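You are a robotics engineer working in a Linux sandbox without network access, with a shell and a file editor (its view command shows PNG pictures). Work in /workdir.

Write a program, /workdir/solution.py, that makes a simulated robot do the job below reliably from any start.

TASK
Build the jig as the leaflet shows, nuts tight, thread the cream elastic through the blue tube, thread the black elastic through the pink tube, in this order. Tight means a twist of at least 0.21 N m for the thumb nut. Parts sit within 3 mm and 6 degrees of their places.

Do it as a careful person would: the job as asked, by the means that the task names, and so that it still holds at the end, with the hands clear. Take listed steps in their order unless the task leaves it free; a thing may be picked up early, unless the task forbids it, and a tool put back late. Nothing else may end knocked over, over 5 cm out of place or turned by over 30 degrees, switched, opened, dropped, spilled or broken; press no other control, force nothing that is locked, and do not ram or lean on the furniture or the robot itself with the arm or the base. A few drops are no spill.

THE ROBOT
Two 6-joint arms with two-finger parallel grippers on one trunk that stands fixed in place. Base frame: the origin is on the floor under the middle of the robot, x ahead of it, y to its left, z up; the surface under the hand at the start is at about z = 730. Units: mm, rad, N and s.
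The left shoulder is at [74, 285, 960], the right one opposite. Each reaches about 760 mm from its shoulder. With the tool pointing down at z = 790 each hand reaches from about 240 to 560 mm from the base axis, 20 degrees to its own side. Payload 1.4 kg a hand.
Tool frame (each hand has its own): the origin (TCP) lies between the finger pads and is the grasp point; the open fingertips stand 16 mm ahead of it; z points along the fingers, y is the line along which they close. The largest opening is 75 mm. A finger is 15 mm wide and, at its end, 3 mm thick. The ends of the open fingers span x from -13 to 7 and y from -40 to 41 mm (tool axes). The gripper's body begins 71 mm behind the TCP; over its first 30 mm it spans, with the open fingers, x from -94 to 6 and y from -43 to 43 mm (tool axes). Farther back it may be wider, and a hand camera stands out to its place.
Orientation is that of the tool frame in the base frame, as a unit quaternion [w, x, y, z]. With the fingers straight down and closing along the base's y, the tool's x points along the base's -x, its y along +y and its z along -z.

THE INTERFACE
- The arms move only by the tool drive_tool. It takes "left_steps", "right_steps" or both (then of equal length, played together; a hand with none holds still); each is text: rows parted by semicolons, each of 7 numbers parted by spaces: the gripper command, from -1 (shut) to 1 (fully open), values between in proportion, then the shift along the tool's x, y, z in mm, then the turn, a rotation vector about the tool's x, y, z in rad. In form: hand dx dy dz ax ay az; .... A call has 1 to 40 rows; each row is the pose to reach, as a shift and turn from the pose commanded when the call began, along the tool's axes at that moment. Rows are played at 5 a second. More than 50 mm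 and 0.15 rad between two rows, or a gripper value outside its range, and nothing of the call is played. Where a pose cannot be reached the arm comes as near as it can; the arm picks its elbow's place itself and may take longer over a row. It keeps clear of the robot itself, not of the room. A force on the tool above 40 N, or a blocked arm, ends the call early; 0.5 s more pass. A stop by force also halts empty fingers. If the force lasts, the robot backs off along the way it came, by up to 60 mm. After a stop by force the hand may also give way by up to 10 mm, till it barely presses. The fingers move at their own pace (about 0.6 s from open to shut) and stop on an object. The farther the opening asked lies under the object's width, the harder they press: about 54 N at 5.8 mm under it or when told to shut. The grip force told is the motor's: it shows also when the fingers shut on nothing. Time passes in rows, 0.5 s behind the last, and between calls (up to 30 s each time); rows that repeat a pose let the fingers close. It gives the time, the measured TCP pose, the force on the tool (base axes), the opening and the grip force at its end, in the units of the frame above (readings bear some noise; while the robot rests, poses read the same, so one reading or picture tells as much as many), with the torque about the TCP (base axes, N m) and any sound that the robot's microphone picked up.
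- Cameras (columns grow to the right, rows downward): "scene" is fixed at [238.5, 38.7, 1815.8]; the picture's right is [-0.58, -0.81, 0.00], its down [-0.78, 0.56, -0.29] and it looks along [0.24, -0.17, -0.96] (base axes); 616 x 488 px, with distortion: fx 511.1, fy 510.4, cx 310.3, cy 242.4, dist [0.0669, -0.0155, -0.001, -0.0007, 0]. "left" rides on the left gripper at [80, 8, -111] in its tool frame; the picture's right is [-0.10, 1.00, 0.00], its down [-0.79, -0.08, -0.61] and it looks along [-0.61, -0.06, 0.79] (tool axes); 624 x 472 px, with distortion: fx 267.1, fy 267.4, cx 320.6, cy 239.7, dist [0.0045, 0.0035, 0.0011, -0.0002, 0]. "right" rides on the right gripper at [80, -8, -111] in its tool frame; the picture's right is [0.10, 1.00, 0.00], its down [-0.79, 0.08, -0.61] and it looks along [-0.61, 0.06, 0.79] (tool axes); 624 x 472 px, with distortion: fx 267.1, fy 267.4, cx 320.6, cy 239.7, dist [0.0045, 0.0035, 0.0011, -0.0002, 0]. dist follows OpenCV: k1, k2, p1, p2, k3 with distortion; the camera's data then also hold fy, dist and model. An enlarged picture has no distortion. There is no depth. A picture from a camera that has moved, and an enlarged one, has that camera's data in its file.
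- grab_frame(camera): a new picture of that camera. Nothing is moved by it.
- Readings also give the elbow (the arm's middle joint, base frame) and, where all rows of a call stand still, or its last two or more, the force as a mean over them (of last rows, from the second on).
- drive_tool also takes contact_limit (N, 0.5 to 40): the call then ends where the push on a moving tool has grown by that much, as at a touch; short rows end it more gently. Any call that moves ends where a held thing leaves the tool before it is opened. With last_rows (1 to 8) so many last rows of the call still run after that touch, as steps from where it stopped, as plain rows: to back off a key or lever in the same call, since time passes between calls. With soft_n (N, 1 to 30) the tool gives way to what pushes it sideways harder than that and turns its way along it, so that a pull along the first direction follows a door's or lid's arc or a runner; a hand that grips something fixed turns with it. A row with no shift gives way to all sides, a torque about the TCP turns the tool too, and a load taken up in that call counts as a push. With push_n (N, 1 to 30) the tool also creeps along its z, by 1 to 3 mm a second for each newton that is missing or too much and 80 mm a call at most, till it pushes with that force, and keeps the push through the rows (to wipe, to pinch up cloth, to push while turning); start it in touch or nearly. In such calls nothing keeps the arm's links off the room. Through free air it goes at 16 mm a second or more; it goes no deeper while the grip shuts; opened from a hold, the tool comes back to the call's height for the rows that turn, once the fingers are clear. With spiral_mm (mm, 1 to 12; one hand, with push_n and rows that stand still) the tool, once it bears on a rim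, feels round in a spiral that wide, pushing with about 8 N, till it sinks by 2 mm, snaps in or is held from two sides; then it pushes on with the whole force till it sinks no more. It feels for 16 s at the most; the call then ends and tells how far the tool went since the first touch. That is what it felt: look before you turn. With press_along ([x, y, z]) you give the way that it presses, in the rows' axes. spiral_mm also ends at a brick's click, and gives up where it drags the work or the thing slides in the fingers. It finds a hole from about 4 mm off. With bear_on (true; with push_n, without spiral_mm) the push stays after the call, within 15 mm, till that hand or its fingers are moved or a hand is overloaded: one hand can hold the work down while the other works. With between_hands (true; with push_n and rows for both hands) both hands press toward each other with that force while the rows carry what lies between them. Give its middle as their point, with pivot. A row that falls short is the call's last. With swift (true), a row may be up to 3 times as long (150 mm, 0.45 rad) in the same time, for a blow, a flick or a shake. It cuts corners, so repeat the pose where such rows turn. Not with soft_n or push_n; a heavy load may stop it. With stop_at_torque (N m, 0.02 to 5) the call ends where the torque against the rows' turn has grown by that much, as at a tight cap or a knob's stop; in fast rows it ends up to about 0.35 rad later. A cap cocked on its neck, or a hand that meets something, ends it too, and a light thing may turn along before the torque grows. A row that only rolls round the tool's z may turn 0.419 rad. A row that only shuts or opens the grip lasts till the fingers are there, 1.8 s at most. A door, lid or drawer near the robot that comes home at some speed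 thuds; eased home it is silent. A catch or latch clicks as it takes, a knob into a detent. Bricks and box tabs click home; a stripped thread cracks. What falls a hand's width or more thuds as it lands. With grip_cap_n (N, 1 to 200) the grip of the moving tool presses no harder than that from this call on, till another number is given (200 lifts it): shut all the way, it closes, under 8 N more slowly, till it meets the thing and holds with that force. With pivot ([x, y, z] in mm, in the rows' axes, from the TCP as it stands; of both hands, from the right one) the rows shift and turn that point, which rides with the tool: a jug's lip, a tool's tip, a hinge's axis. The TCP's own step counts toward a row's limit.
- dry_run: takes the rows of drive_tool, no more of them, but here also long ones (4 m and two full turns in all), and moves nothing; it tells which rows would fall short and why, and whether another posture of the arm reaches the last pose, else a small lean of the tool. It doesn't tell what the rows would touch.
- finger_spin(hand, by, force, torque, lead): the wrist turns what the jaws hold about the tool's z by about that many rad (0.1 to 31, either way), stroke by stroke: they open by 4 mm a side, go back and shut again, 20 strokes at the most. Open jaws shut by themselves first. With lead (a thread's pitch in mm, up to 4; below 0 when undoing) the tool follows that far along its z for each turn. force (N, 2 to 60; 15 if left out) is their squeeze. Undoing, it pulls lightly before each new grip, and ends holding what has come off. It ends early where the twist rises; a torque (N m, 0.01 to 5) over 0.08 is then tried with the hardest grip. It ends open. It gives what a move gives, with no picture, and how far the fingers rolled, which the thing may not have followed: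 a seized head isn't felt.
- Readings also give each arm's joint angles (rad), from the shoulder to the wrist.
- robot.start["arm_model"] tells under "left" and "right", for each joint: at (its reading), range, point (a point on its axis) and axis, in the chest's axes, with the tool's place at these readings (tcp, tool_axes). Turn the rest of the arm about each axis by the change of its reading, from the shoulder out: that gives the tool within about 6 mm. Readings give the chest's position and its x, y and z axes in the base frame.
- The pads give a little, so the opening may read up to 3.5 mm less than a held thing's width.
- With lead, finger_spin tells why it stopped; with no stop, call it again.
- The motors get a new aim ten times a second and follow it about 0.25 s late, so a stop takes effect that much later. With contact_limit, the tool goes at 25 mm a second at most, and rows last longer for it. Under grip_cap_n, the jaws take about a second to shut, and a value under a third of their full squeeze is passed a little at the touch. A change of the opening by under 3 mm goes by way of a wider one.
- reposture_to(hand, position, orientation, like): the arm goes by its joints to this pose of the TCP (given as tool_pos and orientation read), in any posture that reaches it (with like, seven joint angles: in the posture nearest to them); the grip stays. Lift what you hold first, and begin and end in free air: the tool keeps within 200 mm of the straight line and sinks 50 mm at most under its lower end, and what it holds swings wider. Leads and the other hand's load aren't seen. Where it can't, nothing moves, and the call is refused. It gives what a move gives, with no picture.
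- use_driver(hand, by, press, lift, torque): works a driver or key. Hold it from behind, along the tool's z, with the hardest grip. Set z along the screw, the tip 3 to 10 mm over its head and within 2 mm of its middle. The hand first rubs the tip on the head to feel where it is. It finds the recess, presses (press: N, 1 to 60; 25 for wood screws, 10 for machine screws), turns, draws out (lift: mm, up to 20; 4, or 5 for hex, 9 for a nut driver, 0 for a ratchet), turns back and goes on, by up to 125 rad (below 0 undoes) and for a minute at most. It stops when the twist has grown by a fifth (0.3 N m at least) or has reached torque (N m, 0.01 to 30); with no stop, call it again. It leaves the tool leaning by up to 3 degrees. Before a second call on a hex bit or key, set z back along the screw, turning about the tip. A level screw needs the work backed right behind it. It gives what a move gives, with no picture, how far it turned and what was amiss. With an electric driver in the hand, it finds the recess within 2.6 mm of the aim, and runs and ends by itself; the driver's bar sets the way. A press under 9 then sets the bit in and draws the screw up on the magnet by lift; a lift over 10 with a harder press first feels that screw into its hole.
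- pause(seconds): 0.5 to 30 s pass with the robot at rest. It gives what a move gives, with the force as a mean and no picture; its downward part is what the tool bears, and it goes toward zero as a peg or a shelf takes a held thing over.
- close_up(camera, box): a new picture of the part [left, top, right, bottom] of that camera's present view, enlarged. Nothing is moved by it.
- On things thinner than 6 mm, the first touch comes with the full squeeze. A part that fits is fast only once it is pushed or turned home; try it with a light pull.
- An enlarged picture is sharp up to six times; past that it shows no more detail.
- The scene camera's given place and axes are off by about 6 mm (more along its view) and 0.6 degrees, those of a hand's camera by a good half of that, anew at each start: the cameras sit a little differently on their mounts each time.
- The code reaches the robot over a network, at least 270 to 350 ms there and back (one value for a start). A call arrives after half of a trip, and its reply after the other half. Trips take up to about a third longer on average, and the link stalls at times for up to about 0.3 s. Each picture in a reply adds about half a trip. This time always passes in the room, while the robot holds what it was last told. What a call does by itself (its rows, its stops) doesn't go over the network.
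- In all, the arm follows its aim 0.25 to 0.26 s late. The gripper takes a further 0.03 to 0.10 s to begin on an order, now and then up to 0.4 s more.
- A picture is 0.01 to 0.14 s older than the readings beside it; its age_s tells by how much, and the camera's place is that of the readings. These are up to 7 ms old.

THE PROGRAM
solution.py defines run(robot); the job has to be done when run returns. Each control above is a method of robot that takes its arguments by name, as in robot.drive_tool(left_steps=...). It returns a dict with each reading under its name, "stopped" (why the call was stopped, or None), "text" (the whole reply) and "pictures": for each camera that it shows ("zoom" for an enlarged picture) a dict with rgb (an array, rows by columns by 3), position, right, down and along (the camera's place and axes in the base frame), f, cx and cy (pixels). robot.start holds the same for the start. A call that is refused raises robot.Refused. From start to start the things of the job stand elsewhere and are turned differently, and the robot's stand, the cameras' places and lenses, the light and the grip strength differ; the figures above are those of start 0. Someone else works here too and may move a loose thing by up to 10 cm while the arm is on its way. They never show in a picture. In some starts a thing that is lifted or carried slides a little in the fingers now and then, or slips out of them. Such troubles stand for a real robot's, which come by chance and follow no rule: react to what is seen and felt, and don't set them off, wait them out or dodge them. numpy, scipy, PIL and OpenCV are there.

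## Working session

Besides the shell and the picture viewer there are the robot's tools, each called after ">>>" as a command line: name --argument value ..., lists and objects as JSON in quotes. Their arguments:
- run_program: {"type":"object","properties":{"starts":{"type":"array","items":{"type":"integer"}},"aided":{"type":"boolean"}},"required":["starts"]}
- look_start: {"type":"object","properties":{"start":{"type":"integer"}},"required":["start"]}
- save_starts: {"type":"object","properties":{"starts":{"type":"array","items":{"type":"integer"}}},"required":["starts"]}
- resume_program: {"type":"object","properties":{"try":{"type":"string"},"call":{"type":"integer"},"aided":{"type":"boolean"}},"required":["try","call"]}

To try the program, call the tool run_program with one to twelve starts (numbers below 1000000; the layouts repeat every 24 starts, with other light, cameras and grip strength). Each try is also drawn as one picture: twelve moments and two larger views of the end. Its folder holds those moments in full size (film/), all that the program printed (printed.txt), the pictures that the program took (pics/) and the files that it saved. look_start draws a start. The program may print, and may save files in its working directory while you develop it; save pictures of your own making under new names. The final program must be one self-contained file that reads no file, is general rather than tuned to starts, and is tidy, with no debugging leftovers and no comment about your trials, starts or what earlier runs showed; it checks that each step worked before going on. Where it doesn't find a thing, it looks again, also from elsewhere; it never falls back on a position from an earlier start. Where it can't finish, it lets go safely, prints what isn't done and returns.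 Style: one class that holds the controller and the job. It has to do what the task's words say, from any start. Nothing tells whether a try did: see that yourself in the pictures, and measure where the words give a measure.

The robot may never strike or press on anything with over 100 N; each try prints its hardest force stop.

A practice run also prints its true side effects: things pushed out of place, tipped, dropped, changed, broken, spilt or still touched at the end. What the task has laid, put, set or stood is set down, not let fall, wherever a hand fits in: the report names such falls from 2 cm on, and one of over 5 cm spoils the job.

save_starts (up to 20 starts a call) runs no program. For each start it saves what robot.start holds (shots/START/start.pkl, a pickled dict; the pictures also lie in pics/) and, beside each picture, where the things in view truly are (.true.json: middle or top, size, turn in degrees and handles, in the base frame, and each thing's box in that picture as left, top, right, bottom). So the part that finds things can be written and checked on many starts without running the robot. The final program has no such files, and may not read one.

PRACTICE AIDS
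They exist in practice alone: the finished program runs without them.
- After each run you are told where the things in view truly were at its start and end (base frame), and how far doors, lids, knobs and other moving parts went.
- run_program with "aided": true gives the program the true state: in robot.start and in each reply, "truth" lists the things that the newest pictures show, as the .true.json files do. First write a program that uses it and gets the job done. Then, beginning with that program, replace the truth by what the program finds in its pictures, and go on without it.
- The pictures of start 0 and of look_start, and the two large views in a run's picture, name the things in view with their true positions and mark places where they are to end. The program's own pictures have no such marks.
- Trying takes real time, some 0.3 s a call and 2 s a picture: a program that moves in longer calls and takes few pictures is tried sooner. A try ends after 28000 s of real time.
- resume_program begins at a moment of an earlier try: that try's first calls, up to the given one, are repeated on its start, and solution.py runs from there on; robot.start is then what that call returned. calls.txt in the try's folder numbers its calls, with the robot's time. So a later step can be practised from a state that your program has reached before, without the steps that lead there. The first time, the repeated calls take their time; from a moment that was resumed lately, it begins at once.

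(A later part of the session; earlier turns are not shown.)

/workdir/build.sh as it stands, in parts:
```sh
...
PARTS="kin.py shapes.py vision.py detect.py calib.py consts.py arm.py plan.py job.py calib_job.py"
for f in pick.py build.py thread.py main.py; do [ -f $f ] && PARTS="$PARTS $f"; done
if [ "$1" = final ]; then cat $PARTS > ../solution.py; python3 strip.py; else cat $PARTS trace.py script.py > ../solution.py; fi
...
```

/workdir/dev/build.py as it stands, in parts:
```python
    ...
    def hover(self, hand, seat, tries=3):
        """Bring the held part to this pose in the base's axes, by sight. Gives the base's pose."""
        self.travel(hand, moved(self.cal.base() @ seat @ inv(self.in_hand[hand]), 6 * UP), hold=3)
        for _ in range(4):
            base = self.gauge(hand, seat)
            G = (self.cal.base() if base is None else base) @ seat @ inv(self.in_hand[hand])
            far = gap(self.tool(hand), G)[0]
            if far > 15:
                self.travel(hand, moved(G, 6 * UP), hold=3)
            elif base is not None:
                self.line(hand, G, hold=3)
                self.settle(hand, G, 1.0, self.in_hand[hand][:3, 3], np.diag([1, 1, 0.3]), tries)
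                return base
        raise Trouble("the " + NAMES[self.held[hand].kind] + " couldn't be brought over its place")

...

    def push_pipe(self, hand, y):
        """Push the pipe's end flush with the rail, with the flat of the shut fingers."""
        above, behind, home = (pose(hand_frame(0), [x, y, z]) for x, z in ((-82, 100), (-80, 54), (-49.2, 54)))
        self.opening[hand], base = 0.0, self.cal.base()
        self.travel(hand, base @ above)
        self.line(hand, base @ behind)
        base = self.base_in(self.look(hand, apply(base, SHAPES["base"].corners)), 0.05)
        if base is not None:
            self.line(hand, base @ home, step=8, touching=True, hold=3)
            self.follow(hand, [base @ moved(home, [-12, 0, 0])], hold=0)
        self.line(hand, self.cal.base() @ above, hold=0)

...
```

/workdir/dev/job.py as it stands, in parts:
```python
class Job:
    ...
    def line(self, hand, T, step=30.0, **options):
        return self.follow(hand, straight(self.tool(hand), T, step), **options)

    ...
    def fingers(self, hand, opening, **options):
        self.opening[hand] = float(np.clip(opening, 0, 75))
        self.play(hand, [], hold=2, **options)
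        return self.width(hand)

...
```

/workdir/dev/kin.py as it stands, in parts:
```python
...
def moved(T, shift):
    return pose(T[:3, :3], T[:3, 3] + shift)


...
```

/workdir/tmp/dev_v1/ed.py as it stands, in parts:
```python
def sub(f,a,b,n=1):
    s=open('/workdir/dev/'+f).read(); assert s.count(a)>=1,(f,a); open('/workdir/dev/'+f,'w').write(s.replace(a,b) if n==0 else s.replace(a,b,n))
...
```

```bash
cd /workdir; cat dev/pick.py
```

```text
    # ------------------------------------------------------------ taking and setting down

    def grasps(self, part, T, to_fit):
        """Ways to take the part at T, as tool pose, opening and cost: to fit it, or just to move it."""
        kind, middle, found = part.kind, T[:3, 3], []
        upright, top = abs(T[2, 2]) > 0.7, part.points(T)[:, 2].max()
        around = np.arange(24) * np.pi / 12

        def add(side, tilt, touch, opening, cost=0.0, pad=(0, 0, 10)):
            R = hand_frame(side, np.radians(tilt))
            G = pose(R, touch - R @ pad)
            lift = max(TABLE + 2.5 - apply(G, hand_corners(opening))[:, 2].min(), 0)
            if to_fit or apply(G, [7, 0, 16])[2] + lift < top - 5:
                found.append((moved(G, lift * UP), opening, cost + abs(tilt) / 15 * (not to_fit)))

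        if kind == "bar":
            axis = azimuth(T[:3, 0])
            for side in (axis, axis + np.pi):
                if to_fit:
                    add(side, 0, middle, 42)
                    continue
                for tilt in (0, -20, -40, -55):
                    for skew in (0, -0.4, 0.4, -0.8, 0.8):
                        for along in (0, 30, 50):
                            add(side + skew, tilt, middle + along * heading(side), 42 + 41 * abs(skew),
                                8 * abs(skew) + along / 15)
        elif kind == "nut":
            for side in around:
                for tilt in (0, -20, -40, -50, -55) if not to_fit else (0,) if T[2, 2] > 0 else (-50,):
                    add(side, tilt, middle, 54)
        elif not upright:
            for side in azimuth(T[:3, 2]) + np.array([0, np.pi]):
                for tilt in (0, -15) if to_fit else (0, -20, -40):
                    if kind == "pipe" and to_fit:
                        add(side, -tilt, middle - 29 * heading(side) - 4 * UP, 48, pad=(7, 0, 16))
                    else:
                        add(side, tilt, middle - 5 * UP, 48 if kind == "pipe" else 68, pad=(0, 0, 14))
                        for skew in () if to_fit else (-0.4, 0.4):
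                            add(side + skew, tilt, middle - 5 * UP, 75, 4, pad=(0, 0, 14))
        else:
            for side in around:
                if not to_fit:
                    for tilt in (0, -20, -40, -55, -63, -72):
                        add(side, tilt, middle + (26 if kind == "pipe" else 6) * UP, 55 if kind == "pipe" else 72)
                elif kind == "pipe":
                    for tilt in (-65, -72, -58):
                        add(side, tilt, middle + 29 * UP - 4 * heading(side), 55, abs(tilt + 65) / 5, (7, 0, 16))
                else:
                    add(side, -55, middle + 10 * heading(side), 72, pad=(0, 0, 0))
        return found

    def best_grasp(self, hand, grasps, points, rise=55.0):
        """The grasp with the most room and reach: its room, tool pose and opening, or None."""
        q, ranked, best = self.joints(hand), [], (-np.inf, None)
        for G, opening, cost in grasps:
            reach = min(self.slack(hand, G), self.slack(hand, moved(G, rise * UP)) + 0.02)
            if reach > 0.07:
                ranked.append((25 * min(reach, 0.3) - cost - np.abs(inverse(hand, G) - q).max(), G, opening))
        for merit, G, opening in sorted(ranked, key=lambda r: -r[0]):
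            if merit + 14 < best[0]:
                break
            room = min(self.clearance(hand, moved(G, z * UP), points, opening, TABLE - 20) for z in (0, rise / 2, rise))
            merit += min(room, 14) - 30 * (room < 4)
            if merit > best[0]:
                best = merit, (room, G, opening)
        return best[1]

    def sight(self, hand, part, low=False):
        """Look at the part where it is expected and correct its pose. False where it isn't there."""
        view, others = self.look(hand, apply(part.T, part.shape.corners), 28), self.things(part)
        spread = spread_for(part.kind, part.T, 2.5, 2.0) if low else spread_for(part.kind, part.T, 6.0, 1.0)
        T = best_shift(view, part.shape, part.T, 14, others, keep_height=not low)[1]
        fits = [refine([view], part.shape, start, spread, 4, others) for start in (part.T, T)]
        fit = refine([view], part.shape, max(fits, key=lambda f: f.score).T, spread, 2, others)
        if part.kind == "nut" and not low:
            over = best_shift(view, part.shape, fit.T @ pose(rx(np.pi)), 14, others, keep_height=True)[1]
            for reach in (4, 2):
                other = refine([view], part.shape, over, spread, reach, others)
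                over = other.T
            say("nut", fit.score, "turned over", other.score)
            # A nut that lies hub up shows nearly all the edges of one that lies hub down, but not the reverse.
            if other.score + 0.13 * np.sign(part.T[2, 2]) > fit.score:
                fit, part.T = other, part.T @ pose(rx(np.pi))
        colour = colour_match(view, part.kind, fit.T, others)[0]
        if fit.score > 0.5 and colour > 0.2 or low and fit.score > 0.33 and colour > 0.65:
            part.T = level(fit.T, part.T)
            return True
        return False

    def search(self, hand, part):
        """Find a part that isn't where it was: first nearby, then all over the table."""
        for distance, steep in ((300, 1.1), (380, 0.9)):
            self.viewpoint(hand, np.r_[part.T[:2, 3], TABLE + 10], distance, steep=steep)
            fits = find_loose(self.look(hand), part.kind, self.things(part))
            fits = [f for f in fits if f.score > 0.55 and self.stranger(part.kind, f.T, 30, part)]
            if fits and gap(fits[0].T, part.T)[0] < 220:
                part.T = fits[0].T
                return
            if self.sight(hand, part):
                return
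        self.recount()
        raise Trouble("the " + NAMES[part.kind] + " wasn't where it had been")

    def pick(self, hand, part, to_fit):
        """Take the part up. False where no grasp serves."""
        if self.held[hand]:
            self.put_down(hand)
        seen = False
        for _ in range(5):
            choice = self.best_grasp(hand, self.grasps(part, part.T, to_fit), self.obstacles(hand, part))
            if choice is None or choice[0] < 4:
                return False
            _, G, self.opening[hand] = choice
            before, low = part.T, G[2, 2] > -0.85
            if low and not seen:
                self.viewpoint(hand, part.T[:3, 3], 210, azimuth(apply(G, [80, 0, -111]) - G[:3, 3]), 0.85)
                seen = self.sight(hand, part)
                if not seen:
                    self.search(hand, part)
                continue
            self.travel(hand, moved(G, (40 if low else 55) * UP), hold=3)
            if not self.sight(hand, part, low):
                seen = False
                self.search(hand, part)
                continue
            G = part.T @ inv(before) @ G
            if gap(before, part.T)[0] > 12 or gap(before, part.T)[1] > 0.2 or self.slack(hand, G) < 0.03:
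                continue
            if self.close_on(hand, part, G):
                return True
            seen = False
        raise Trouble("the " + NAMES[part.kind] + " couldn't be taken up")

    def close_on(self, hand, part, G, away=30 * UP):
        """Come down on the grasp, shut the fingers and move off by away. False where they hold nothing."""
        self.follow(hand, [moved(G, z * UP) for z in (36, 22, 10, 0)], hold=3)
        if gap(self.tool(hand), G)[0] < 7 and part.kind not in BODKINS:
            self.settle(hand, G, 1.5, tries=2)
        if gap(self.tool(hand), G)[0] < 7:
            high = self.tool(hand)[2, 3] - G[2, 3]
            if part.kind in BODKINS and high > -1.5:
                self.nod(hand, high + 2.5)
            tool, opening = self.tool(hand), self.opening[hand]
            width = self.fingers(hand, 0)
            if 0.75 < width / GRIPPED[part.kind] < 1.9:
                if part.kind == "bar" and part.upright != (width > 13):
                    part.T = moved(part.T, (-2 if width > 13 else 2) * UP) @ pose(rx(np.pi / 2))
                part.T = facing(part.T, G, part.kind)
                self.held[hand], self.in_hand[hand] = part, squared(inv(tool) @ part.T, part.kind)
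                self.line(hand, moved(G, away))
                self.check_hold(hand)
                return True
            self.fingers(hand, opening)
        self.line(hand, moved(G, 55 * UP))
        return False

    def let_go(self, hand, opening, back):
        """Open the fingers and draw the hand back by that shift."""
        part, T = self.held[hand], self.tool(hand)
        self.fingers(hand, opening)
        if part:
            part.T, self.held[hand] = T @ self.in_hand[hand], None
        self.line(hand, moved(T, back), hold=0)

    def free_spot(self, hand, part, rest, also=()):
        """A pose on the table for the held part, resting as in rest, handy and out of the base's way.
        also holds further tool poses, in the part's axes, that have to be feasible there. Or None."""
        cells = apply(self.frame, GRID[::3, ::3][GRID[::3, ::3, 1] < 0])
        reach = np.linalg.norm(cells[:, :2] - shoulder(hand)[:2], axis=1)
        cells = cells[(reach > 250) & (reach < 460) & (self.room_at(cells) > 40)]
        site, points = self.cal.base() if self.site is None else self.site, self.obstacles(hand, part)
        way = np.array([B[:2, 3] for B in straight(self.cal.base(), site)])
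        local = np.abs(apply(inv(site), cells))
        merit = np.minimum(self.spare(cells, part), 110) + 0.5 * np.minimum(self.room_at(cells), 80)
        merit -= 0.08 * np.linalg.norm(cells - rest[:3, 3], axis=1)
        merit -= 3 * np.maximum(np.linalg.norm(cells[:, :2] - shoulder(hand)[:2], axis=1) - 425, 0)
        merit -= 2 * np.maximum(165 - cKDTree(way).query(cells[:, :2])[0], 0)
        merit -= 40 * (part.kind in ("pipe", "blue", "pink")) * (local[:, :2] < [260, 120]).all(1)
        camera = azimuth((rest @ inv(self.in_hand[hand]))[:3, 0])
        for cell in cells[np.argsort(-merit)[:200:2]]:
            for turn in (0, 0.5, -0.5, 1.0, -1.0, 1.5, -1.5):
                T = pose(rz(bearing(hand, cell)[0] + np.pi + turn - camera) @ rest[:3, :3], [*cell[:2], rest[2, 3]])
                poses, cloud = [T @ G for G in (inv(self.in_hand[hand]), *also)], part.points(T)[::5]
                if (min(self.leeway(hand, moved(G, z * UP)) for G in poses for z in (0, 50)) > 0.08
                        and self.spare(cloud, part).min() > 25 and self.room_at(cloud).min() > 15
                        and not in_the_way(cloud, straight(self.cal.base(), site))
                        and min(self.clearance(hand, G, points, 75, TABLE - 40) for G in poses) > 10):
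                    return T
        return None

    def touch_down(self, hand, rest, short=0.0):
        if rest is None:
            raise Trouble("no free place for the " + NAMES[self.held[hand].kind])
        G = moved(rest @ inv(self.in_hand[hand]), short * UP)
        self.travel(hand, moved(G, 30 * UP))
        self.check_hold(hand)
        self.follow(hand, [moved(G, z * UP) for z in (16, 6, 1, -2.5)], touching=True, hold=3)

    def put_down(self, hand):
        """Set the held part down the way up that it was taken: on a free place, else back where it was."""
        part = self.held[hand]
        rest = self.handy_spot(hand, part) if part.kind in BODKINS else self.free_spot(hand, part, part.T)
        rest = part.T if rest is None else rest
        self.touch_down(hand, rest)
        self.let_go(hand, self.width(hand) + (18 if part.kind in BODKINS else 24), 60 * UP)
        part.T = pose(rest[:3, :3], [*part.T[:2, 3], rest[2, 3]])

    def tip_over(self, hand):
        """Set the held bar down leaning so far that it settles on its next face."""
        part = self.held[hand]
        rest = self.free_spot(hand, part, pose(part.T[:3, :3] @ rx(0.9), [*part.T[:2, 3], TABLE + 12]))
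        self.touch_down(hand, rest)
        self.let_go(hand, self.width(hand) + 6, -28 * heading(azimuth(self.tool(hand)[:3, 2])) + 2 * UP)
        self.line(hand, moved(self.tool(hand), 40 * UP))

    def flip(self, hand):
        """Turn the held nut over: stand it on its rim, tilt the open fingers back, and take it the other half."""
        part = self.held[hand]
        G = part.T @ inv(self.in_hand[hand])

        def tilted(degrees, middle, offset=(0, 0, 10)):
            R = hand_frame(azimuth(G[:3, 0]), np.radians(degrees))
            return pose(R, middle - R @ offset)

        middle = np.r_[part.T[:2, 3], TABLE + 15.5]
        on_rim = tilted(32, middle, self.in_hand[hand][:3, 3]) @ self.in_hand[hand]
        back = [inv(on_rim) @ tilted(degrees, middle) for degrees in range(32, -51, -8)]
        rest = self.free_spot(hand, part, on_rim, back[::5])
        self.touch_down(hand, rest, 2.0)
        self.fingers(hand, 38)
        self.follow(hand, [rest @ T for T in back], hold=3)
        self.fingers(hand, 0)
        self.check_hold(hand)
        self.follow(hand, [moved(rest @ T, 14 * UP) for T in back[::-1]]
                    + [moved(rest @ back[0], z * UP) for z in (6, 0, -4)], touching=True, hold=3)
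        self.let_go(hand, 50, 60 * UP)

    def rake(self, hand, part):
        """Hook the shut fingers behind a part that can't be gripped, and draw it nearer. False where there is no way.
        They reach farthest with the hand on its side, but then their flank makes the hook shallower."""
        cloud, points, ranked = part.points(), self.obstacles(hand, part), []
        along, top = heading(long_axis(cloud)), cloud[:, 2].max()
        half = np.ptp(cloud @ along) / 2
        inward = bearing(hand, part.T[:3, 3])[0] + np.pi
        hooks = [(hand_frame(inward + swing, -tilt) @ rz(roll), np.tan(1.57 - tilt - 0.28 * abs(np.sin(roll))),
                  2 * abs(roll) + 8 * abs(swing)) for tilt in np.radians([0, 25, 45, 52, 55, 58])
                 for roll in (0, -1.1, 1.1, -1.57, 1.57) for swing in (0, -0.2, 0.2, -0.4, 0.4)]
        for offset in (0, -0.45 * half, 0.45 * half, -0.8 * half, 0.8 * half) if half > 30 else (0,):
            spot = part.T[:3, 3] + offset * along
            for turn in (0, -0.5, 0.5, -1.0, 1.0):
                pull = heading(inward + turn)
                behind = ((spot - cloud[np.abs((cloud - spot) @ np.cross(UP, pull)) < 5]) @ pull).max()
                spare = min(self.spare((cloud[::9, None] + np.outer([30, 70], pull)).reshape(-1, 3), part).min(), 20)
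                for beyond, beyond_cost in ((14, 0), (20, 1), (6, 6)):
                    for R, slope, cost in hooks:
                        depth = min(beyond * slope, top - TABLE - 4)
                        tip = spot - (behind + beyond) * pull + (top - depth - spot[2]) * UP
                        cost += beyond_cost + 4 * abs(turn) + (abs(offset) - depth) / 10 + 2 * max(8 - depth, 0)
                        ranked.append((cost - spare, pose(R, tip - R @ [7, -3 * np.sign(R[2, 1]), 16]), pull))
        for _, G, pull in sorted(ranked, key=lambda r: r[0]):
            way = [moved(G, s) for s in (0, 30 * UP, 40 * pull, 80 * pull)]
            if (slack(hand, G) > 0 and all(self.slack(hand, moved(T, -7 * UP)) > 0.06 for T in way)
                    and all(self.clearance(hand, T, points, 0, TABLE - 3) > 4 for T in way)):
                self.opening[hand] = 0.0
                self.travel(hand, moved(G, 30 * UP))
                self.follow(hand, [moved(G, z * UP) for z in (18, 6, -7, -7)]
                            + [moved(G, s * pull - 7 * UP) for s in range(8, 81, 8)], touching=True)
                self.line(hand, moved(G, 74 * pull + 45 * UP), hold=0)
                part.T = moved(part.T, 60 * pull)
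                return True
        return False

    def shift(self, part):
        """Move a part to a free place. Where it is hemmed in a neighbour goes first; from afar it is drawn nearer."""
        hand = self.builder
        if self.pick(hand, part, False):
            return self.put_down(hand)
        others = [p for p in self.parts if p.seat is None and p is not part]
        alone = self.best_grasp(hand, self.grasps(part, part.T, False), self.obstacles(hand, part, *others))
        if alone is None or alone[0] < 4:
            if self.rake(hand, part):
                return self.search(hand, part)
            alone = 0, pose(hand_frame(bearing(hand, part.T[:3, 3])[0] + np.pi, -0.9), part.T[:3, 3]), 40
        room = {p: hand_distance(apply(inv(alone[1]), p.points()), alone[2]).min() for p in others}
        for other in sorted(others, key=room.get)[:2]:
            if room[other] < 50 and self.pick(hand, other, False):
                return self.put_down(hand)
        self.recount()
        raise Trouble("the " + NAMES[part.kind] + " can't be reached")

    def take(self, kind):
        """Take up a loose part of that kind so that it can be fitted."""
        hand = self.builder
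        for _ in range(7):
            loose = [p for p in self.of_kind(kind) if p.seat is None]
            if not loose:
                self.recount()
                continue
            loose.sort(key=lambda p: bearing(hand, p.T[:3, 3])[1])
            part = next((p for p in loose if self.pick(hand, p, True)), None)
            if part is None:
                self.shift(loose[0])
                continue
            if kind == "nut" and part.T[2, 2] < 0:
                self.flip(hand)
            elif kind == "bar" and not part.upright:
                self.tip_over(hand)
            else:
                return part
            self.search(hand, part)
        raise Trouble("no " + NAMES[kind] + " could be taken up")

    def make_room(self, poses, opening):
        """Move the loose parts away that the building hand would meet in these poses."""
        for part in [p for p in self.parts if p.seat is None]:
            if min(hand_distance(apply(inv(T), part.points()), opening).min() for T in poses) < 10:
                self.shift(part)

    # ------------------------------------------------------------ moving the base within reach

    def reach_at(self, B):
        """Least joint slack over the poses that the job needs with the base at B."""
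        hand, d = self.builder, heading(exit_side(B))
        least = min(self.leeway(hand, B @ T) for y in TUBES for T in pipe_poses(y))
        for s in (-1, 1):
            if least > 0:
                lane = s * LANE_Y * np.array([0, 1, 0])
                turning = [pose(hand_frame(robot_side(B) + a), [s * STUD_X, 0, 135]) for a in (-1, 0, 1)]
                feeding = [pose(hand_frame(azimuth(-d), -0.6), lane - x * d + 75 * UP) for x in (50, 205)]
                drawing = [pose(hand_frame(azimuth(-d), -0.1), lane + x * d + 62 * UP) for x in (62, self.pull)]
                laying = max(min(self.leeway(hand, B @ T) for T in tube_poses(s * LANE_Y, a)) for a in (0, np.pi))
                least = min(least, laying, *(self.slack(hand, B @ T) for T in turning),
                            *(self.leeway("left", B @ T) for T in feeding),
                            *(self.leeway(hand, B @ T) for T in drawing))
        return least

    def on_table(self, B, margin):
        """Whether the base at B, and the strip where the bodkins come out, lie on bare table."""
        strip = [x * heading(exit_side(B)) + [0, y, 0] for x in (100, 200, max(self.pull + 30, 245)) for y in TUBES]
        return self.room_at(apply(B, np.vstack([FOOTPRINT, strip]))).min() >= margin

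    def choose_site(self):
        """Where the base is to stand, or None, and the parts that are in its way there."""
        now, loose = self.cal.base(), [(p, p.points()[::7]) for p in self.parts if p.seat is None]
        sites = [self.frame @ pose(rz(yaw), [x, y, TABLE]) for x in range(355, 520, 15) for y in range(-260, -100, 15)
                 for turn in np.radians(np.arange(56, 135, 8)) for yaw in (turn, turn - np.pi)]
        best, tight = (np.inf, None, []), min(self.room_at(apply(now, FOOTPRINT)).min(), 10)
        for effort, B in sorted(((0.1 * gap(now, B)[0] + 25 * gap(now, B)[1], B) for B in sites), key=lambda s: s[0]):
            if effort > best[0]:
                break
            if not self.on_table(B, 15) or sum(in_the_way(c, [B]) for _, c in loose) * 50 + effort > best[0]:
                continue
            way, reach = drag_path(now, B), self.reach_at(B)
            if reach > self.margin and all(self.room_at(apply(T, FOOTPRINT)).min() >= tight for T in way):
                blocking = [p for p, cloud in loose if in_the_way(cloud, way)]
                cost = effort + 50 * len(blocking) + 200 * max(0.3 - reach, 0) + 15 * (not self.on_table(B, 35))
                cost += sum(25 for p, c in loose if p.kind == "pipe" and p not in blocking
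                            and (np.abs(apply(inv(B), p.T[:3, 3])[:2]) < [200, 110]).all())
                best = min(best, (cost, B, blocking), key=lambda b: b[0])
        return best[1:]

    def ask_less(self):
        """Be content with a site where a bodkin takes two pulls, and after that with less slack in the joints."""
        self.pull, self.margin = SHORT_PULL, max(self.margin - 0.03 * (self.pull == SHORT_PULL), 0.09)

    def well_placed(self):
        return self.reach_at(self.cal.base()) > self.margin - 0.05 and self.on_table(self.cal.base(), 5)

    def look_at_base(self, hand):
        """Measure the base again; where it isn't found, look for it all over the table."""
        for distance, margin, doubt in ((290, 30, 1.0), (380, 120, 3.0 if self.calibrated[hand] else 1.0)):
            self.viewpoint(hand, self.cal.base()[:3, 3] + 35 * UP, distance)
            view = self.look(hand, apply(self.cal.base(), SHAPES["base"].corners), margin)
            base = self.base_in(view, doubt)
            if base is not None:
                return view, base
        self.overview()
        raise Trouble("the base wasn't where it had been")

    def drag(self, site):
        """Slide the base toward the site, by a rail or, where that is out of reach, by a stud."""
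        hand, now = self.builder, self.cal.base()
        points, best = self.obstacles(hand, "base"), (0.0, None)
        holds = [(side, 46.5, 38.0) for side in (-np.pi / 2, np.pi / 2)]
        holds += [(side, 61.0, 30.0) for side in np.arange(12) * np.pi / 6]
        for side, depth, opening in holds:
            way = drag_path(now, site if depth < 50 else pose(now[:3, :3], now[:3, 3] * 0.4 + site[:3, 3] * 0.6))
            for x in (-STUD_X, STUD_X):
                for tilt in (-25, -10, -40):
                    R = hand_frame(side, np.radians(tilt))
                    grip = pose(R, [x, 0, 0] - R @ [0, 0, 10] * [1, 1, 0])
                    grip[2, 3] = depth - apply(grip, hand_corners(opening))[:, 2].min()
                    if min(self.slack(hand, moved(now @ grip, z * UP)) for z in (0, 65)) < 0.07:
                        continue
                    n, least = 0, 0.3
                    for B in way:
                        least_here = self.slack(hand, moved(B @ grip, 20 * UP))
                        if least_here < 0.07 or self.clearance(hand, B @ grip, points, opening) < 6:
                            break
                        n, least = n + 1, min(least, least_here)
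                    merit = n / len(way) * (1.0 if depth < 50 else 0.35) + 0.2 * least * (n > 0)
                    if merit > best[0]:
                        best = merit, (grip, opening, way[:n])
        if best[1] is None:
            raise Trouble("the base can't be reached")
        grip, self.opening[hand], way = best[1]
        self.travel(hand, moved(now @ grip, 65 * UP), hold=3)
        base = self.base_in(self.look(hand, apply(now, SHAPES["base"].corners)), 0.3)
        if base is None or gap(base, now)[0] > 15:
            return
        G = base @ grip
        self.follow(hand, [moved(G, z * UP) for z in (48, 30, 14, 0)], hold=3)
        if gap(self.tool(hand), G)[0] < 7 and self.fingers(hand, 0) > 4:
            self.slide_base(hand, base, way)
        self.let_go(hand, best[1][1], 70 * UP)

    def slide_base(self, hand, base, way):
        """Lead the gripped base along the way. The arm is soft, so it leans on till the base is there."""
        grip = inv(base) @ self.tool(hand)

        def got():
            tool = self.tool(hand)
            R = rz(azimuth(tool[:3, 1]) - azimuth(grip[:3, 1]))
            return pose(R, np.r_[(apply(tool, [0, 0, 10]) - R @ apply(grip, [0, 0, 10]))[:2], TABLE])

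        self.follow(hand, [moved(B @ grip, 20 * UP) for B in [base] + way], touching=True, step=18, hold=3)
        for _ in range(6):
            far, turn = gap(got(), way[-1])
            goal = self.cal.readings(hand, way[-1] @ inv(got()) @ self.tool(hand))
            say("slid", got(), far, turn, np.array(self.reply[hand + "_contact_force"]))
            if goal is None or far < 6 and turn < 0.05 or self.width(hand) < 4:
                break
            if not self.play(hand, [self.aim[hand] + (goal - self.joints(hand)) * min(0.8, 14 / far)], step=6, hold=3):
                break
        self.line(hand, self.tool(hand), touching=True)
        self.cal.set_base(got())

    def set_base_right(self):
        """Bring the base to where both arms can work on it."""
        for _ in range(12):
            if not self.front_known:
                self.read_front()
            if self.well_placed():
                self.site = None
                if self.front_known:
                    return
                raise Trouble("the base's FRONT label wasn't made out")
            self.site, blocking = self.choose_site()
            if self.site is None:
                self.ask_less()
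            elif blocking:
                self.shift(blocking[0])
            else:
                self.drag(self.site)
                self.look_at_base(self.builder)
                if gap(self.cal.base(), self.site)[0] < 20 and not self.well_placed():
                    self.ask_less()
        raise Trouble("the base couldn't be brought within reach")
```

```bash
cd /workdir/dev; python3 - <<'E'
from ed import *
sub('build.py','''    def push_pipe(self, hand, y):
        """Push the pipe's end flush with the rail, with the flat of the shut fingers."""
''','''    def push_pipe(self, hand, y, beyond):
        """Push the pipe's end flush with the rail, with the flat of the shut fingers; aiming beyond presses harder."""
''')
sub('build.py','''            self.line(hand, base @ home, step=8, touching=True, hold=3)
''','''            self.line(hand, base @ moved(home, [beyond, 0, 0]), step=8, touching=True, hold=3)
''')
sub('build.py','''        for _ in range(4):
            self.push_pipe(hand, y)
''','''        for beyond in (0, 3, 6, 9):
            self.push_pipe(hand, y, beyond)
''')
E
cp script_full.py script.py; cat script.py; cat calib_job.py; cat ../tmp/c5.py; cat off.py
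```

```text
RESUME = None


def lay_flat(job, kind):
    part = job.take(kind); hand = job.builder
    R = facing(part.T, job.tool(hand), kind)
    rest = pose(hand_frame(0, np.pi / 2) if job.in_hand[hand][0, 2] > 0 else hand_frame(0, -np.pi / 2), [*part.T[:2, 3], TABLE + (13 if kind == "pipe" else 23)])
    if kind == "pipe": rest = pose(rest[:3, :3] @ ry(-0.12), rest[:3, 3] + 6 * UP)
    rest = job.free_spot(hand, part, rest)
    job.touch_down(hand, rest)
    job.let_go(hand, job.width(hand) + 14, 60 * UP)


def spoil(job, what):
    for w in what:
        try:
            if w == "nut":
                part = min(job.of_kind("nut"), key=lambda p: abs(bearing(job.builder, p.T[:3, 3])[1] - 430))
                old = job.grasps
                job.grasps = lambda p, T, f: old(p, T @ pose(rx(np.pi)), f)
                try: ok = job.pick(job.builder, part, True)
                finally: del job.grasps
                if ok: job.flip(job.builder)
            elif w == "bar":
                job.take("bar"); job.tip_over(job.builder)
            else:
                lay_flat(job, w)
        except Exception:
            print(traceback.format_exc()); job.attempt(job.free_hand, job.builder)
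    job.attempt(job.recount)
    say("SPOILED", *[(p.kind, p.T) for p in job.parts[:4]]); say(*[(p.kind, p.T) for p in job.parts[4:]])


def script(job, resumed):
    start = int(os.getcwd().split("start")[-1].split("_")[0])
    todo = [{50: ("nut", "bar"), 52: ("blue", "pipe"), 57: ("pink", "pipe", "nut", "bar"), 59: ("bar", "nut", "pipe", "blue")}.get(start)]
    lay = Job.lay_tube
    def lay_tube(self, y):
        if todo[0]: what, todo[0] = todo[0], None; spoil(self, what)
        lay(self, y)
    Job.lay_tube = lay_tube
    job.work()

    # ------------------------------------------------------------ getting to know the table

    def face_table(self):
        """Find which way the table lies. The arm that is nearer to the kit's side of it builds the jig."""
        self.frame = pose(rz(table_heading(self.robot.grab_frame(camera="scene")["pictures"]["scene"])))
        self.builder = min(SIDE, key=lambda h: bearing(h, apply(self.frame, [500, -250, TABLE]))[1])

    def scan(self, hand, area, aside=0.0, farther=0.0):
        """Pictures of the whole of that area of the table."""
        self.opening[hand], views = 0.0, []
        for spot in SCAN[area]:
            ahead, far = bearing(hand, apply(self.frame, [*spot, TABLE]))
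            reach, tilt = (np.interp(far, (200, 400, 600), v) for v in ((275, 275, 400), (0.25, 0.03, -0.31)))
            posts = [post(hand, aside - SIDE[hand] * ahead, reach + farther, z, tilt) for z in range(995, 900, -15)]
            self.travel(hand, next((T for T in posts if self.leeway(hand, T) > 0.04), posts[-1]))
            views.append(self.look(hand))
        return views

    def calibrate(self, hand):
        """See the base from many sides."""
        self.opening[hand], seen = 0.0, 0
        for side, tilt, lean, distance in NEAR_SIGHTS if hand == self.builder else FAR_SIGHTS:
            target = self.cal.base()[:3, 3] + 35 * UP
            ahead, points = bearing(hand, target)[0], self.obstacles(hand)
            for aside, up, over, farther in LEEWAYS:
                T = look_pose(hand, target, ahead + SIDE[hand] * np.radians(side + aside),
                              np.radians(max(tilt + up, -62)), distance + farther, SIDE[hand] * (lean + over))
                if self.slack(hand, T) > 0.04 and self.clearance(hand, T, points) > 25:
                    self.travel(hand, T)
                    view = self.look(hand, apply(self.cal.base(), SHAPES["base"].corners), 35 if seen < 3 else 15)
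                    if self.base_in(view, 1.0 if seen < 3 else 0.4) is not None:
                        seen += 1
                    elif hand == self.builder and not seen:
                        self.attempt(self.locate_base, [self.look(hand)])
                    break
        if seen < 3:
            if hand != self.builder:
                self.park(hand)
                self.look_at_base(self.builder)
            raise Trouble("the base wasn't seen often enough")
        self.calibrated[hand] = True

    def find_tips(self, hand):
        """Measure where the fingertips lie in the camera's picture, with bare table behind them."""
        self.opening[hand], choices = 75.0, []
        tips = np.array([(x, y, 15.0) for x in (-8, 20) for y in (-52, -38, -24, 24, 38, 52)])
        posts = (300, 900, 0), (380, 900, 0), (300, 900, 0.3), (380, 900, 0.3), (300, 960, 0.2)
        for outward in np.arange(-0.9, 0.9, 0.12):
            for reach, height, tilt in posts:
                T = post(hand, outward, reach, height, tilt)
                eye, ahead = apply(T, [80, 0, -111]), apply(T, tips)
                behind = [eye + (ahead - eye) * (z - eye[2]) / (ahead[:, 2:] - eye[2]) for z in (TABLE, TABLE + 45)]
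                room = min(self.room_at(np.vstack(behind)).min(), self.spare(np.vstack(behind)).min(), 25)
                choices.append((0.02 * gap(T, self.tool(hand))[0] - room, T))
        for _, T in sorted(choices, key=lambda c: c[0])[:5]:
            if self.slack(hand, T) > 0.04 and self.clearance(hand, T, self.obstacles(hand), 75) > 20:
                self.travel(hand, T, hold=4)
                view = self.look(hand, apply(self.tool(hand), tips), 8)
                point = find_fingertips(view, self.width(hand))
                if point is not None and self.cal.see_point(hand, point, TIP * [1, 0, 1], 0.5) < 5:
                    return

    def take_stock(self, views):
        """List the loose parts that the views show, and map where the table is bare."""
        for view in views:
            self.repose(view)
        self.parts = [p for p in self.parts if p.seat is not None or p in self.held.values()]
        for kind, count in KIT.items():
            ranked, fixed = [], self.things()
            if sum(p.kind == kind for p in self.parts) < count:
                for fit in (fit for view in views for fit in find_loose(view, kind, fixed)):
                    shares = [colour_match(view, kind, fit.T, fixed)[0] for view in views]
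                    ranked.append((fit.score + np.nanmean(shares) + 0.2 * fit.cover, fit.T))
            for merit, T in sorted(ranked, key=lambda r: -r[0]):
                apart = all(shape.distance(apply(inv(at), T[:3, 3:].T))[0] > 4 for shape, at in self.things())
                if merit > 0.9 and apart and len(self.of_kind(kind)) < count and self.stranger(kind, T, 34):
                    self.parts.append(Part(kind, T))
        self.map_table(views, "kit")

    def of_kind(self, kind):
        return [p for p in self.parts if p.kind == kind]

    def stranger(self, kind, T, apart, *skip):
        """Whether no listed part of that kind lies so near to T."""
        return all(gap(p.T, T)[0] > apart for p in self.of_kind(kind) if p not in skip)

    def map_table(self, views, area):
        """Note where that area of the table is bare, and where the leaflet and the wooden rack stand."""
        grid = apply(self.frame, GRID)
        bare, hidden, other, wood = (np.zeros(GRID.shape[:2], bool) for _ in range(4))
        for view in views:
            known = np.zeros(view.own.shape, bool)
            for shape, T in self.things():
                known |= view.silhouette(shape, T, 10)
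            uv = view.project(grid)
            inside = view.open_at(uv) & (apply(inv(view.cam), grid)[..., 2] > 50)
            green = view.at(view.colour("table"), uv) > 0.3
            bare |= inside & green
            hidden |= inside & view.at(known, uv)
            other |= inside & ~green & ~view.at(known, uv)
            base = view.silhouette(SHAPES["base"], self.cal.base(), 15)
            wood |= inside & view.at((view.colour("wood") > 0.5) & ~base, uv)
        self.free[area] = cv2.medianBlur((bare | hidden & ~other).astype(np.uint8), 3) > 0
        if area == "bodkins":
            self.rack = cv2.medianBlur(wood.astype(np.uint8), 3) > 0
        free = (self.free["kit"] | self.free["bodkins"]) & ~self.rack
        self.room = 5 * cv2.distanceTransform(free.astype(np.uint8), cv2.DIST_L2, 5)
        shut = cv2.erode((other & ~bare).astype(np.uint8), np.ones((13, 5), np.uint8), anchor=(2, 0)) > 0
        shut &= (GRID[..., 0] > 620) & (GRID[..., 1] < 240)
        foot = np.array([GRID[column.argmax(), j] for j, column in enumerate(shut.T) if column.any()]).reshape(-1, 3)
        self.fixtures[area] = apply(self.frame, np.vstack([foot + [0.25 * z + 10, 0, z] for z in range(0, 270, 12)]))

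    def room_at(self, points):
        """How far the points lie, on the table, from its edge and from all that is no known part."""
        ij = np.rint((apply(inv(self.frame), points)[..., :2] - GRID[0, 0, :2]) / 5).astype(int)
        ij = np.clip(ij, 0, np.array(self.room.shape) - 1)
        return self.room[ij[..., 0], ij[..., 1]]

    def spare(self, points, *skip):
        """How far the points lie, seen from above, from the known things."""
        cloud = np.vstack([apply(T, shape.cloud[::5]) for shape, T in self.things(*skip)] + [np.zeros((1, 3))])
        return cKDTree(cloud[:, :2]).query(np.asarray(points)[..., :2])[0]

    def locate_base(self, views):
        """Find the base afresh, keeping its front where that is known."""
        for view in sorted(views, key=lambda v: -v.colour("wood")[40:300, 150:474].sum()):
            self.repose(view)
            fit = spot_base(view, self.jig(), azimuth(self.cal.base()[:3, 0]), self.calibrated[view.hand])
            if fit is not None:
                self.cal.set_base(fit.T)
                self.base_known = True
                self.base_in(view)
                return
        raise Trouble("the base wasn't found")

    def overview(self):
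        """Look the kit over, each time from other places, and find the base."""
        views = self.scan(self.builder, "kit", *SCAN_SHIFTS[self.rounds % len(SCAN_SHIFTS)])
        self.rounds += 1
        self.locate_base(views)
        return views

    def survey(self):
        """Find the base and the loose parts, and calibrate the building arm."""
        self.face_table()
        self.park(OTHER[self.builder])
        views = self.overview()
        self.take_stock(views)
        self.calibrate(self.builder)
        self.take_stock(views)
        self.find_tips(self.builder)
        if len(self.parts) < sum(KIT.values()):
            self.recount()

    def read_front(self):
        """Look squarely at an end of the base, to be sure which of them bears the FRONT label."""
        for end in robot_side(self.cal.base()) + np.array([0, np.pi]):
            toward = azimuth(self.cal.base()[:3, 0]) + end
            self.viewpoint(self.builder, self.cal.base()[:3, 3] + 50 * heading(toward) + 25 * UP, 260, toward, 0.65)
            view = self.look(self.builder, apply(self.cal.base(), SHAPES["base"].corners))
            base = self.base_in(view, 0.4)
            front = 0 if base is None else front_evidence(view, base, self.things("base"), 0.5)
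            if abs(front) > 0.7:
                self.cal.x[32] += np.pi * (front < 0)
                self.front_known = True
                return

    def recount(self):
        self.take_stock(self.overview())
exec(open('/workdir/dev/off.py').read())
job=offline('040_start113/state_24.pkl')
d='/workdir/runs/040_start113'
views=[loadview(d,n) for n in range(4)]
for v in views: job.repose(v)
fixed=[(SHAPES['base'],job.cal.base())]
ims=[]
for i,v in enumerate(views):
    for f in find_loose(v,'bar',fixed):
        shares=[colour_match(w,'bar',f.T,fixed)[0] for w in views]
        print(i,f.T[:3,3].round(),round(f.score,2),np.round(shares,2),round(f.cover,2),round(f.score+np.nanmean(shares)+.2*f.cover,2))
    ims.append(np.dstack([(v.colour('bar')*255).astype(np.uint8)]*2+[(v.colour('pipe')*255).astype(np.uint8)]))
mont(ims[:2],2,'/workdir/tmp/m.png',1)
"""exec this: offline Job from a state file: job=offline('026_start0/state_198.pkl')"""
import sys,os,pickle,glob,time
sys.path.insert(0,'/workdir/dev')
from mont import mont
for _f in ('kin','shapes','vision','detect','calib','consts','arm','plan'): exec(compile(open(f'/workdir/dev/{_f}.py').read(),_f+'.py','exec'))
exec(compile(''.join(open(f'/workdir/dev/{_f}.py').read() for _f in ('job','calib_job','pick','build','thread','main') if os.path.exists(f'/workdir/dev/{_f}.py')),'job.py','exec'))
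_s=open('/workdir/dev/load.py').read(); exec(_s[_s.index('np.set_printoptions'):])
def say(*a): pass
DEV={}
_s=open('/workdir/dev/trace.py').read(); exec(_s[_s.index('def restore'):_s.index('def dump')])
def offline(p): return restore(None,'/workdir/runs/'+p)
def put(job,hand,T,width=None):
    R=forward(hand,job.cal.readings(hand,T)); x,y,z,w=Rotation.from_matrix(R[:3,:3]).as_quat()
    job.reply[hand+'_orientation']=[w,x,y,z]; job.reply[hand+'_tool_pos']=R[:3,3]
    if width is not None: job.reply[hand+'_width']=width
def calls(d):
    f=open(d+'/calls.pkl','rb'); out=[]
    while True:
        try: out.append(pickle.load(f))
        except EOFError: return out
import json
def picview(job,run,n,hand='right',width=None):
    f=sorted(glob.glob('/workdir/runs/%s/pics/*_zoom.png'%run),key=lambda s:int(s.split('/')[-1].split('_')[0]))[n]
    p=json.load(open(f[:-4]+'.json')); p['rgb']=cv2.imread(f)[...,::-1].copy()
    q=inverse(hand,camera_pose(p)@inv(job.cal.given[hand]))
    return View(p,hand,q,job.width(hand) if width is None else width,job.cal.mount(hand),job.cal.camera(hand,q),job.tint[hand])
```

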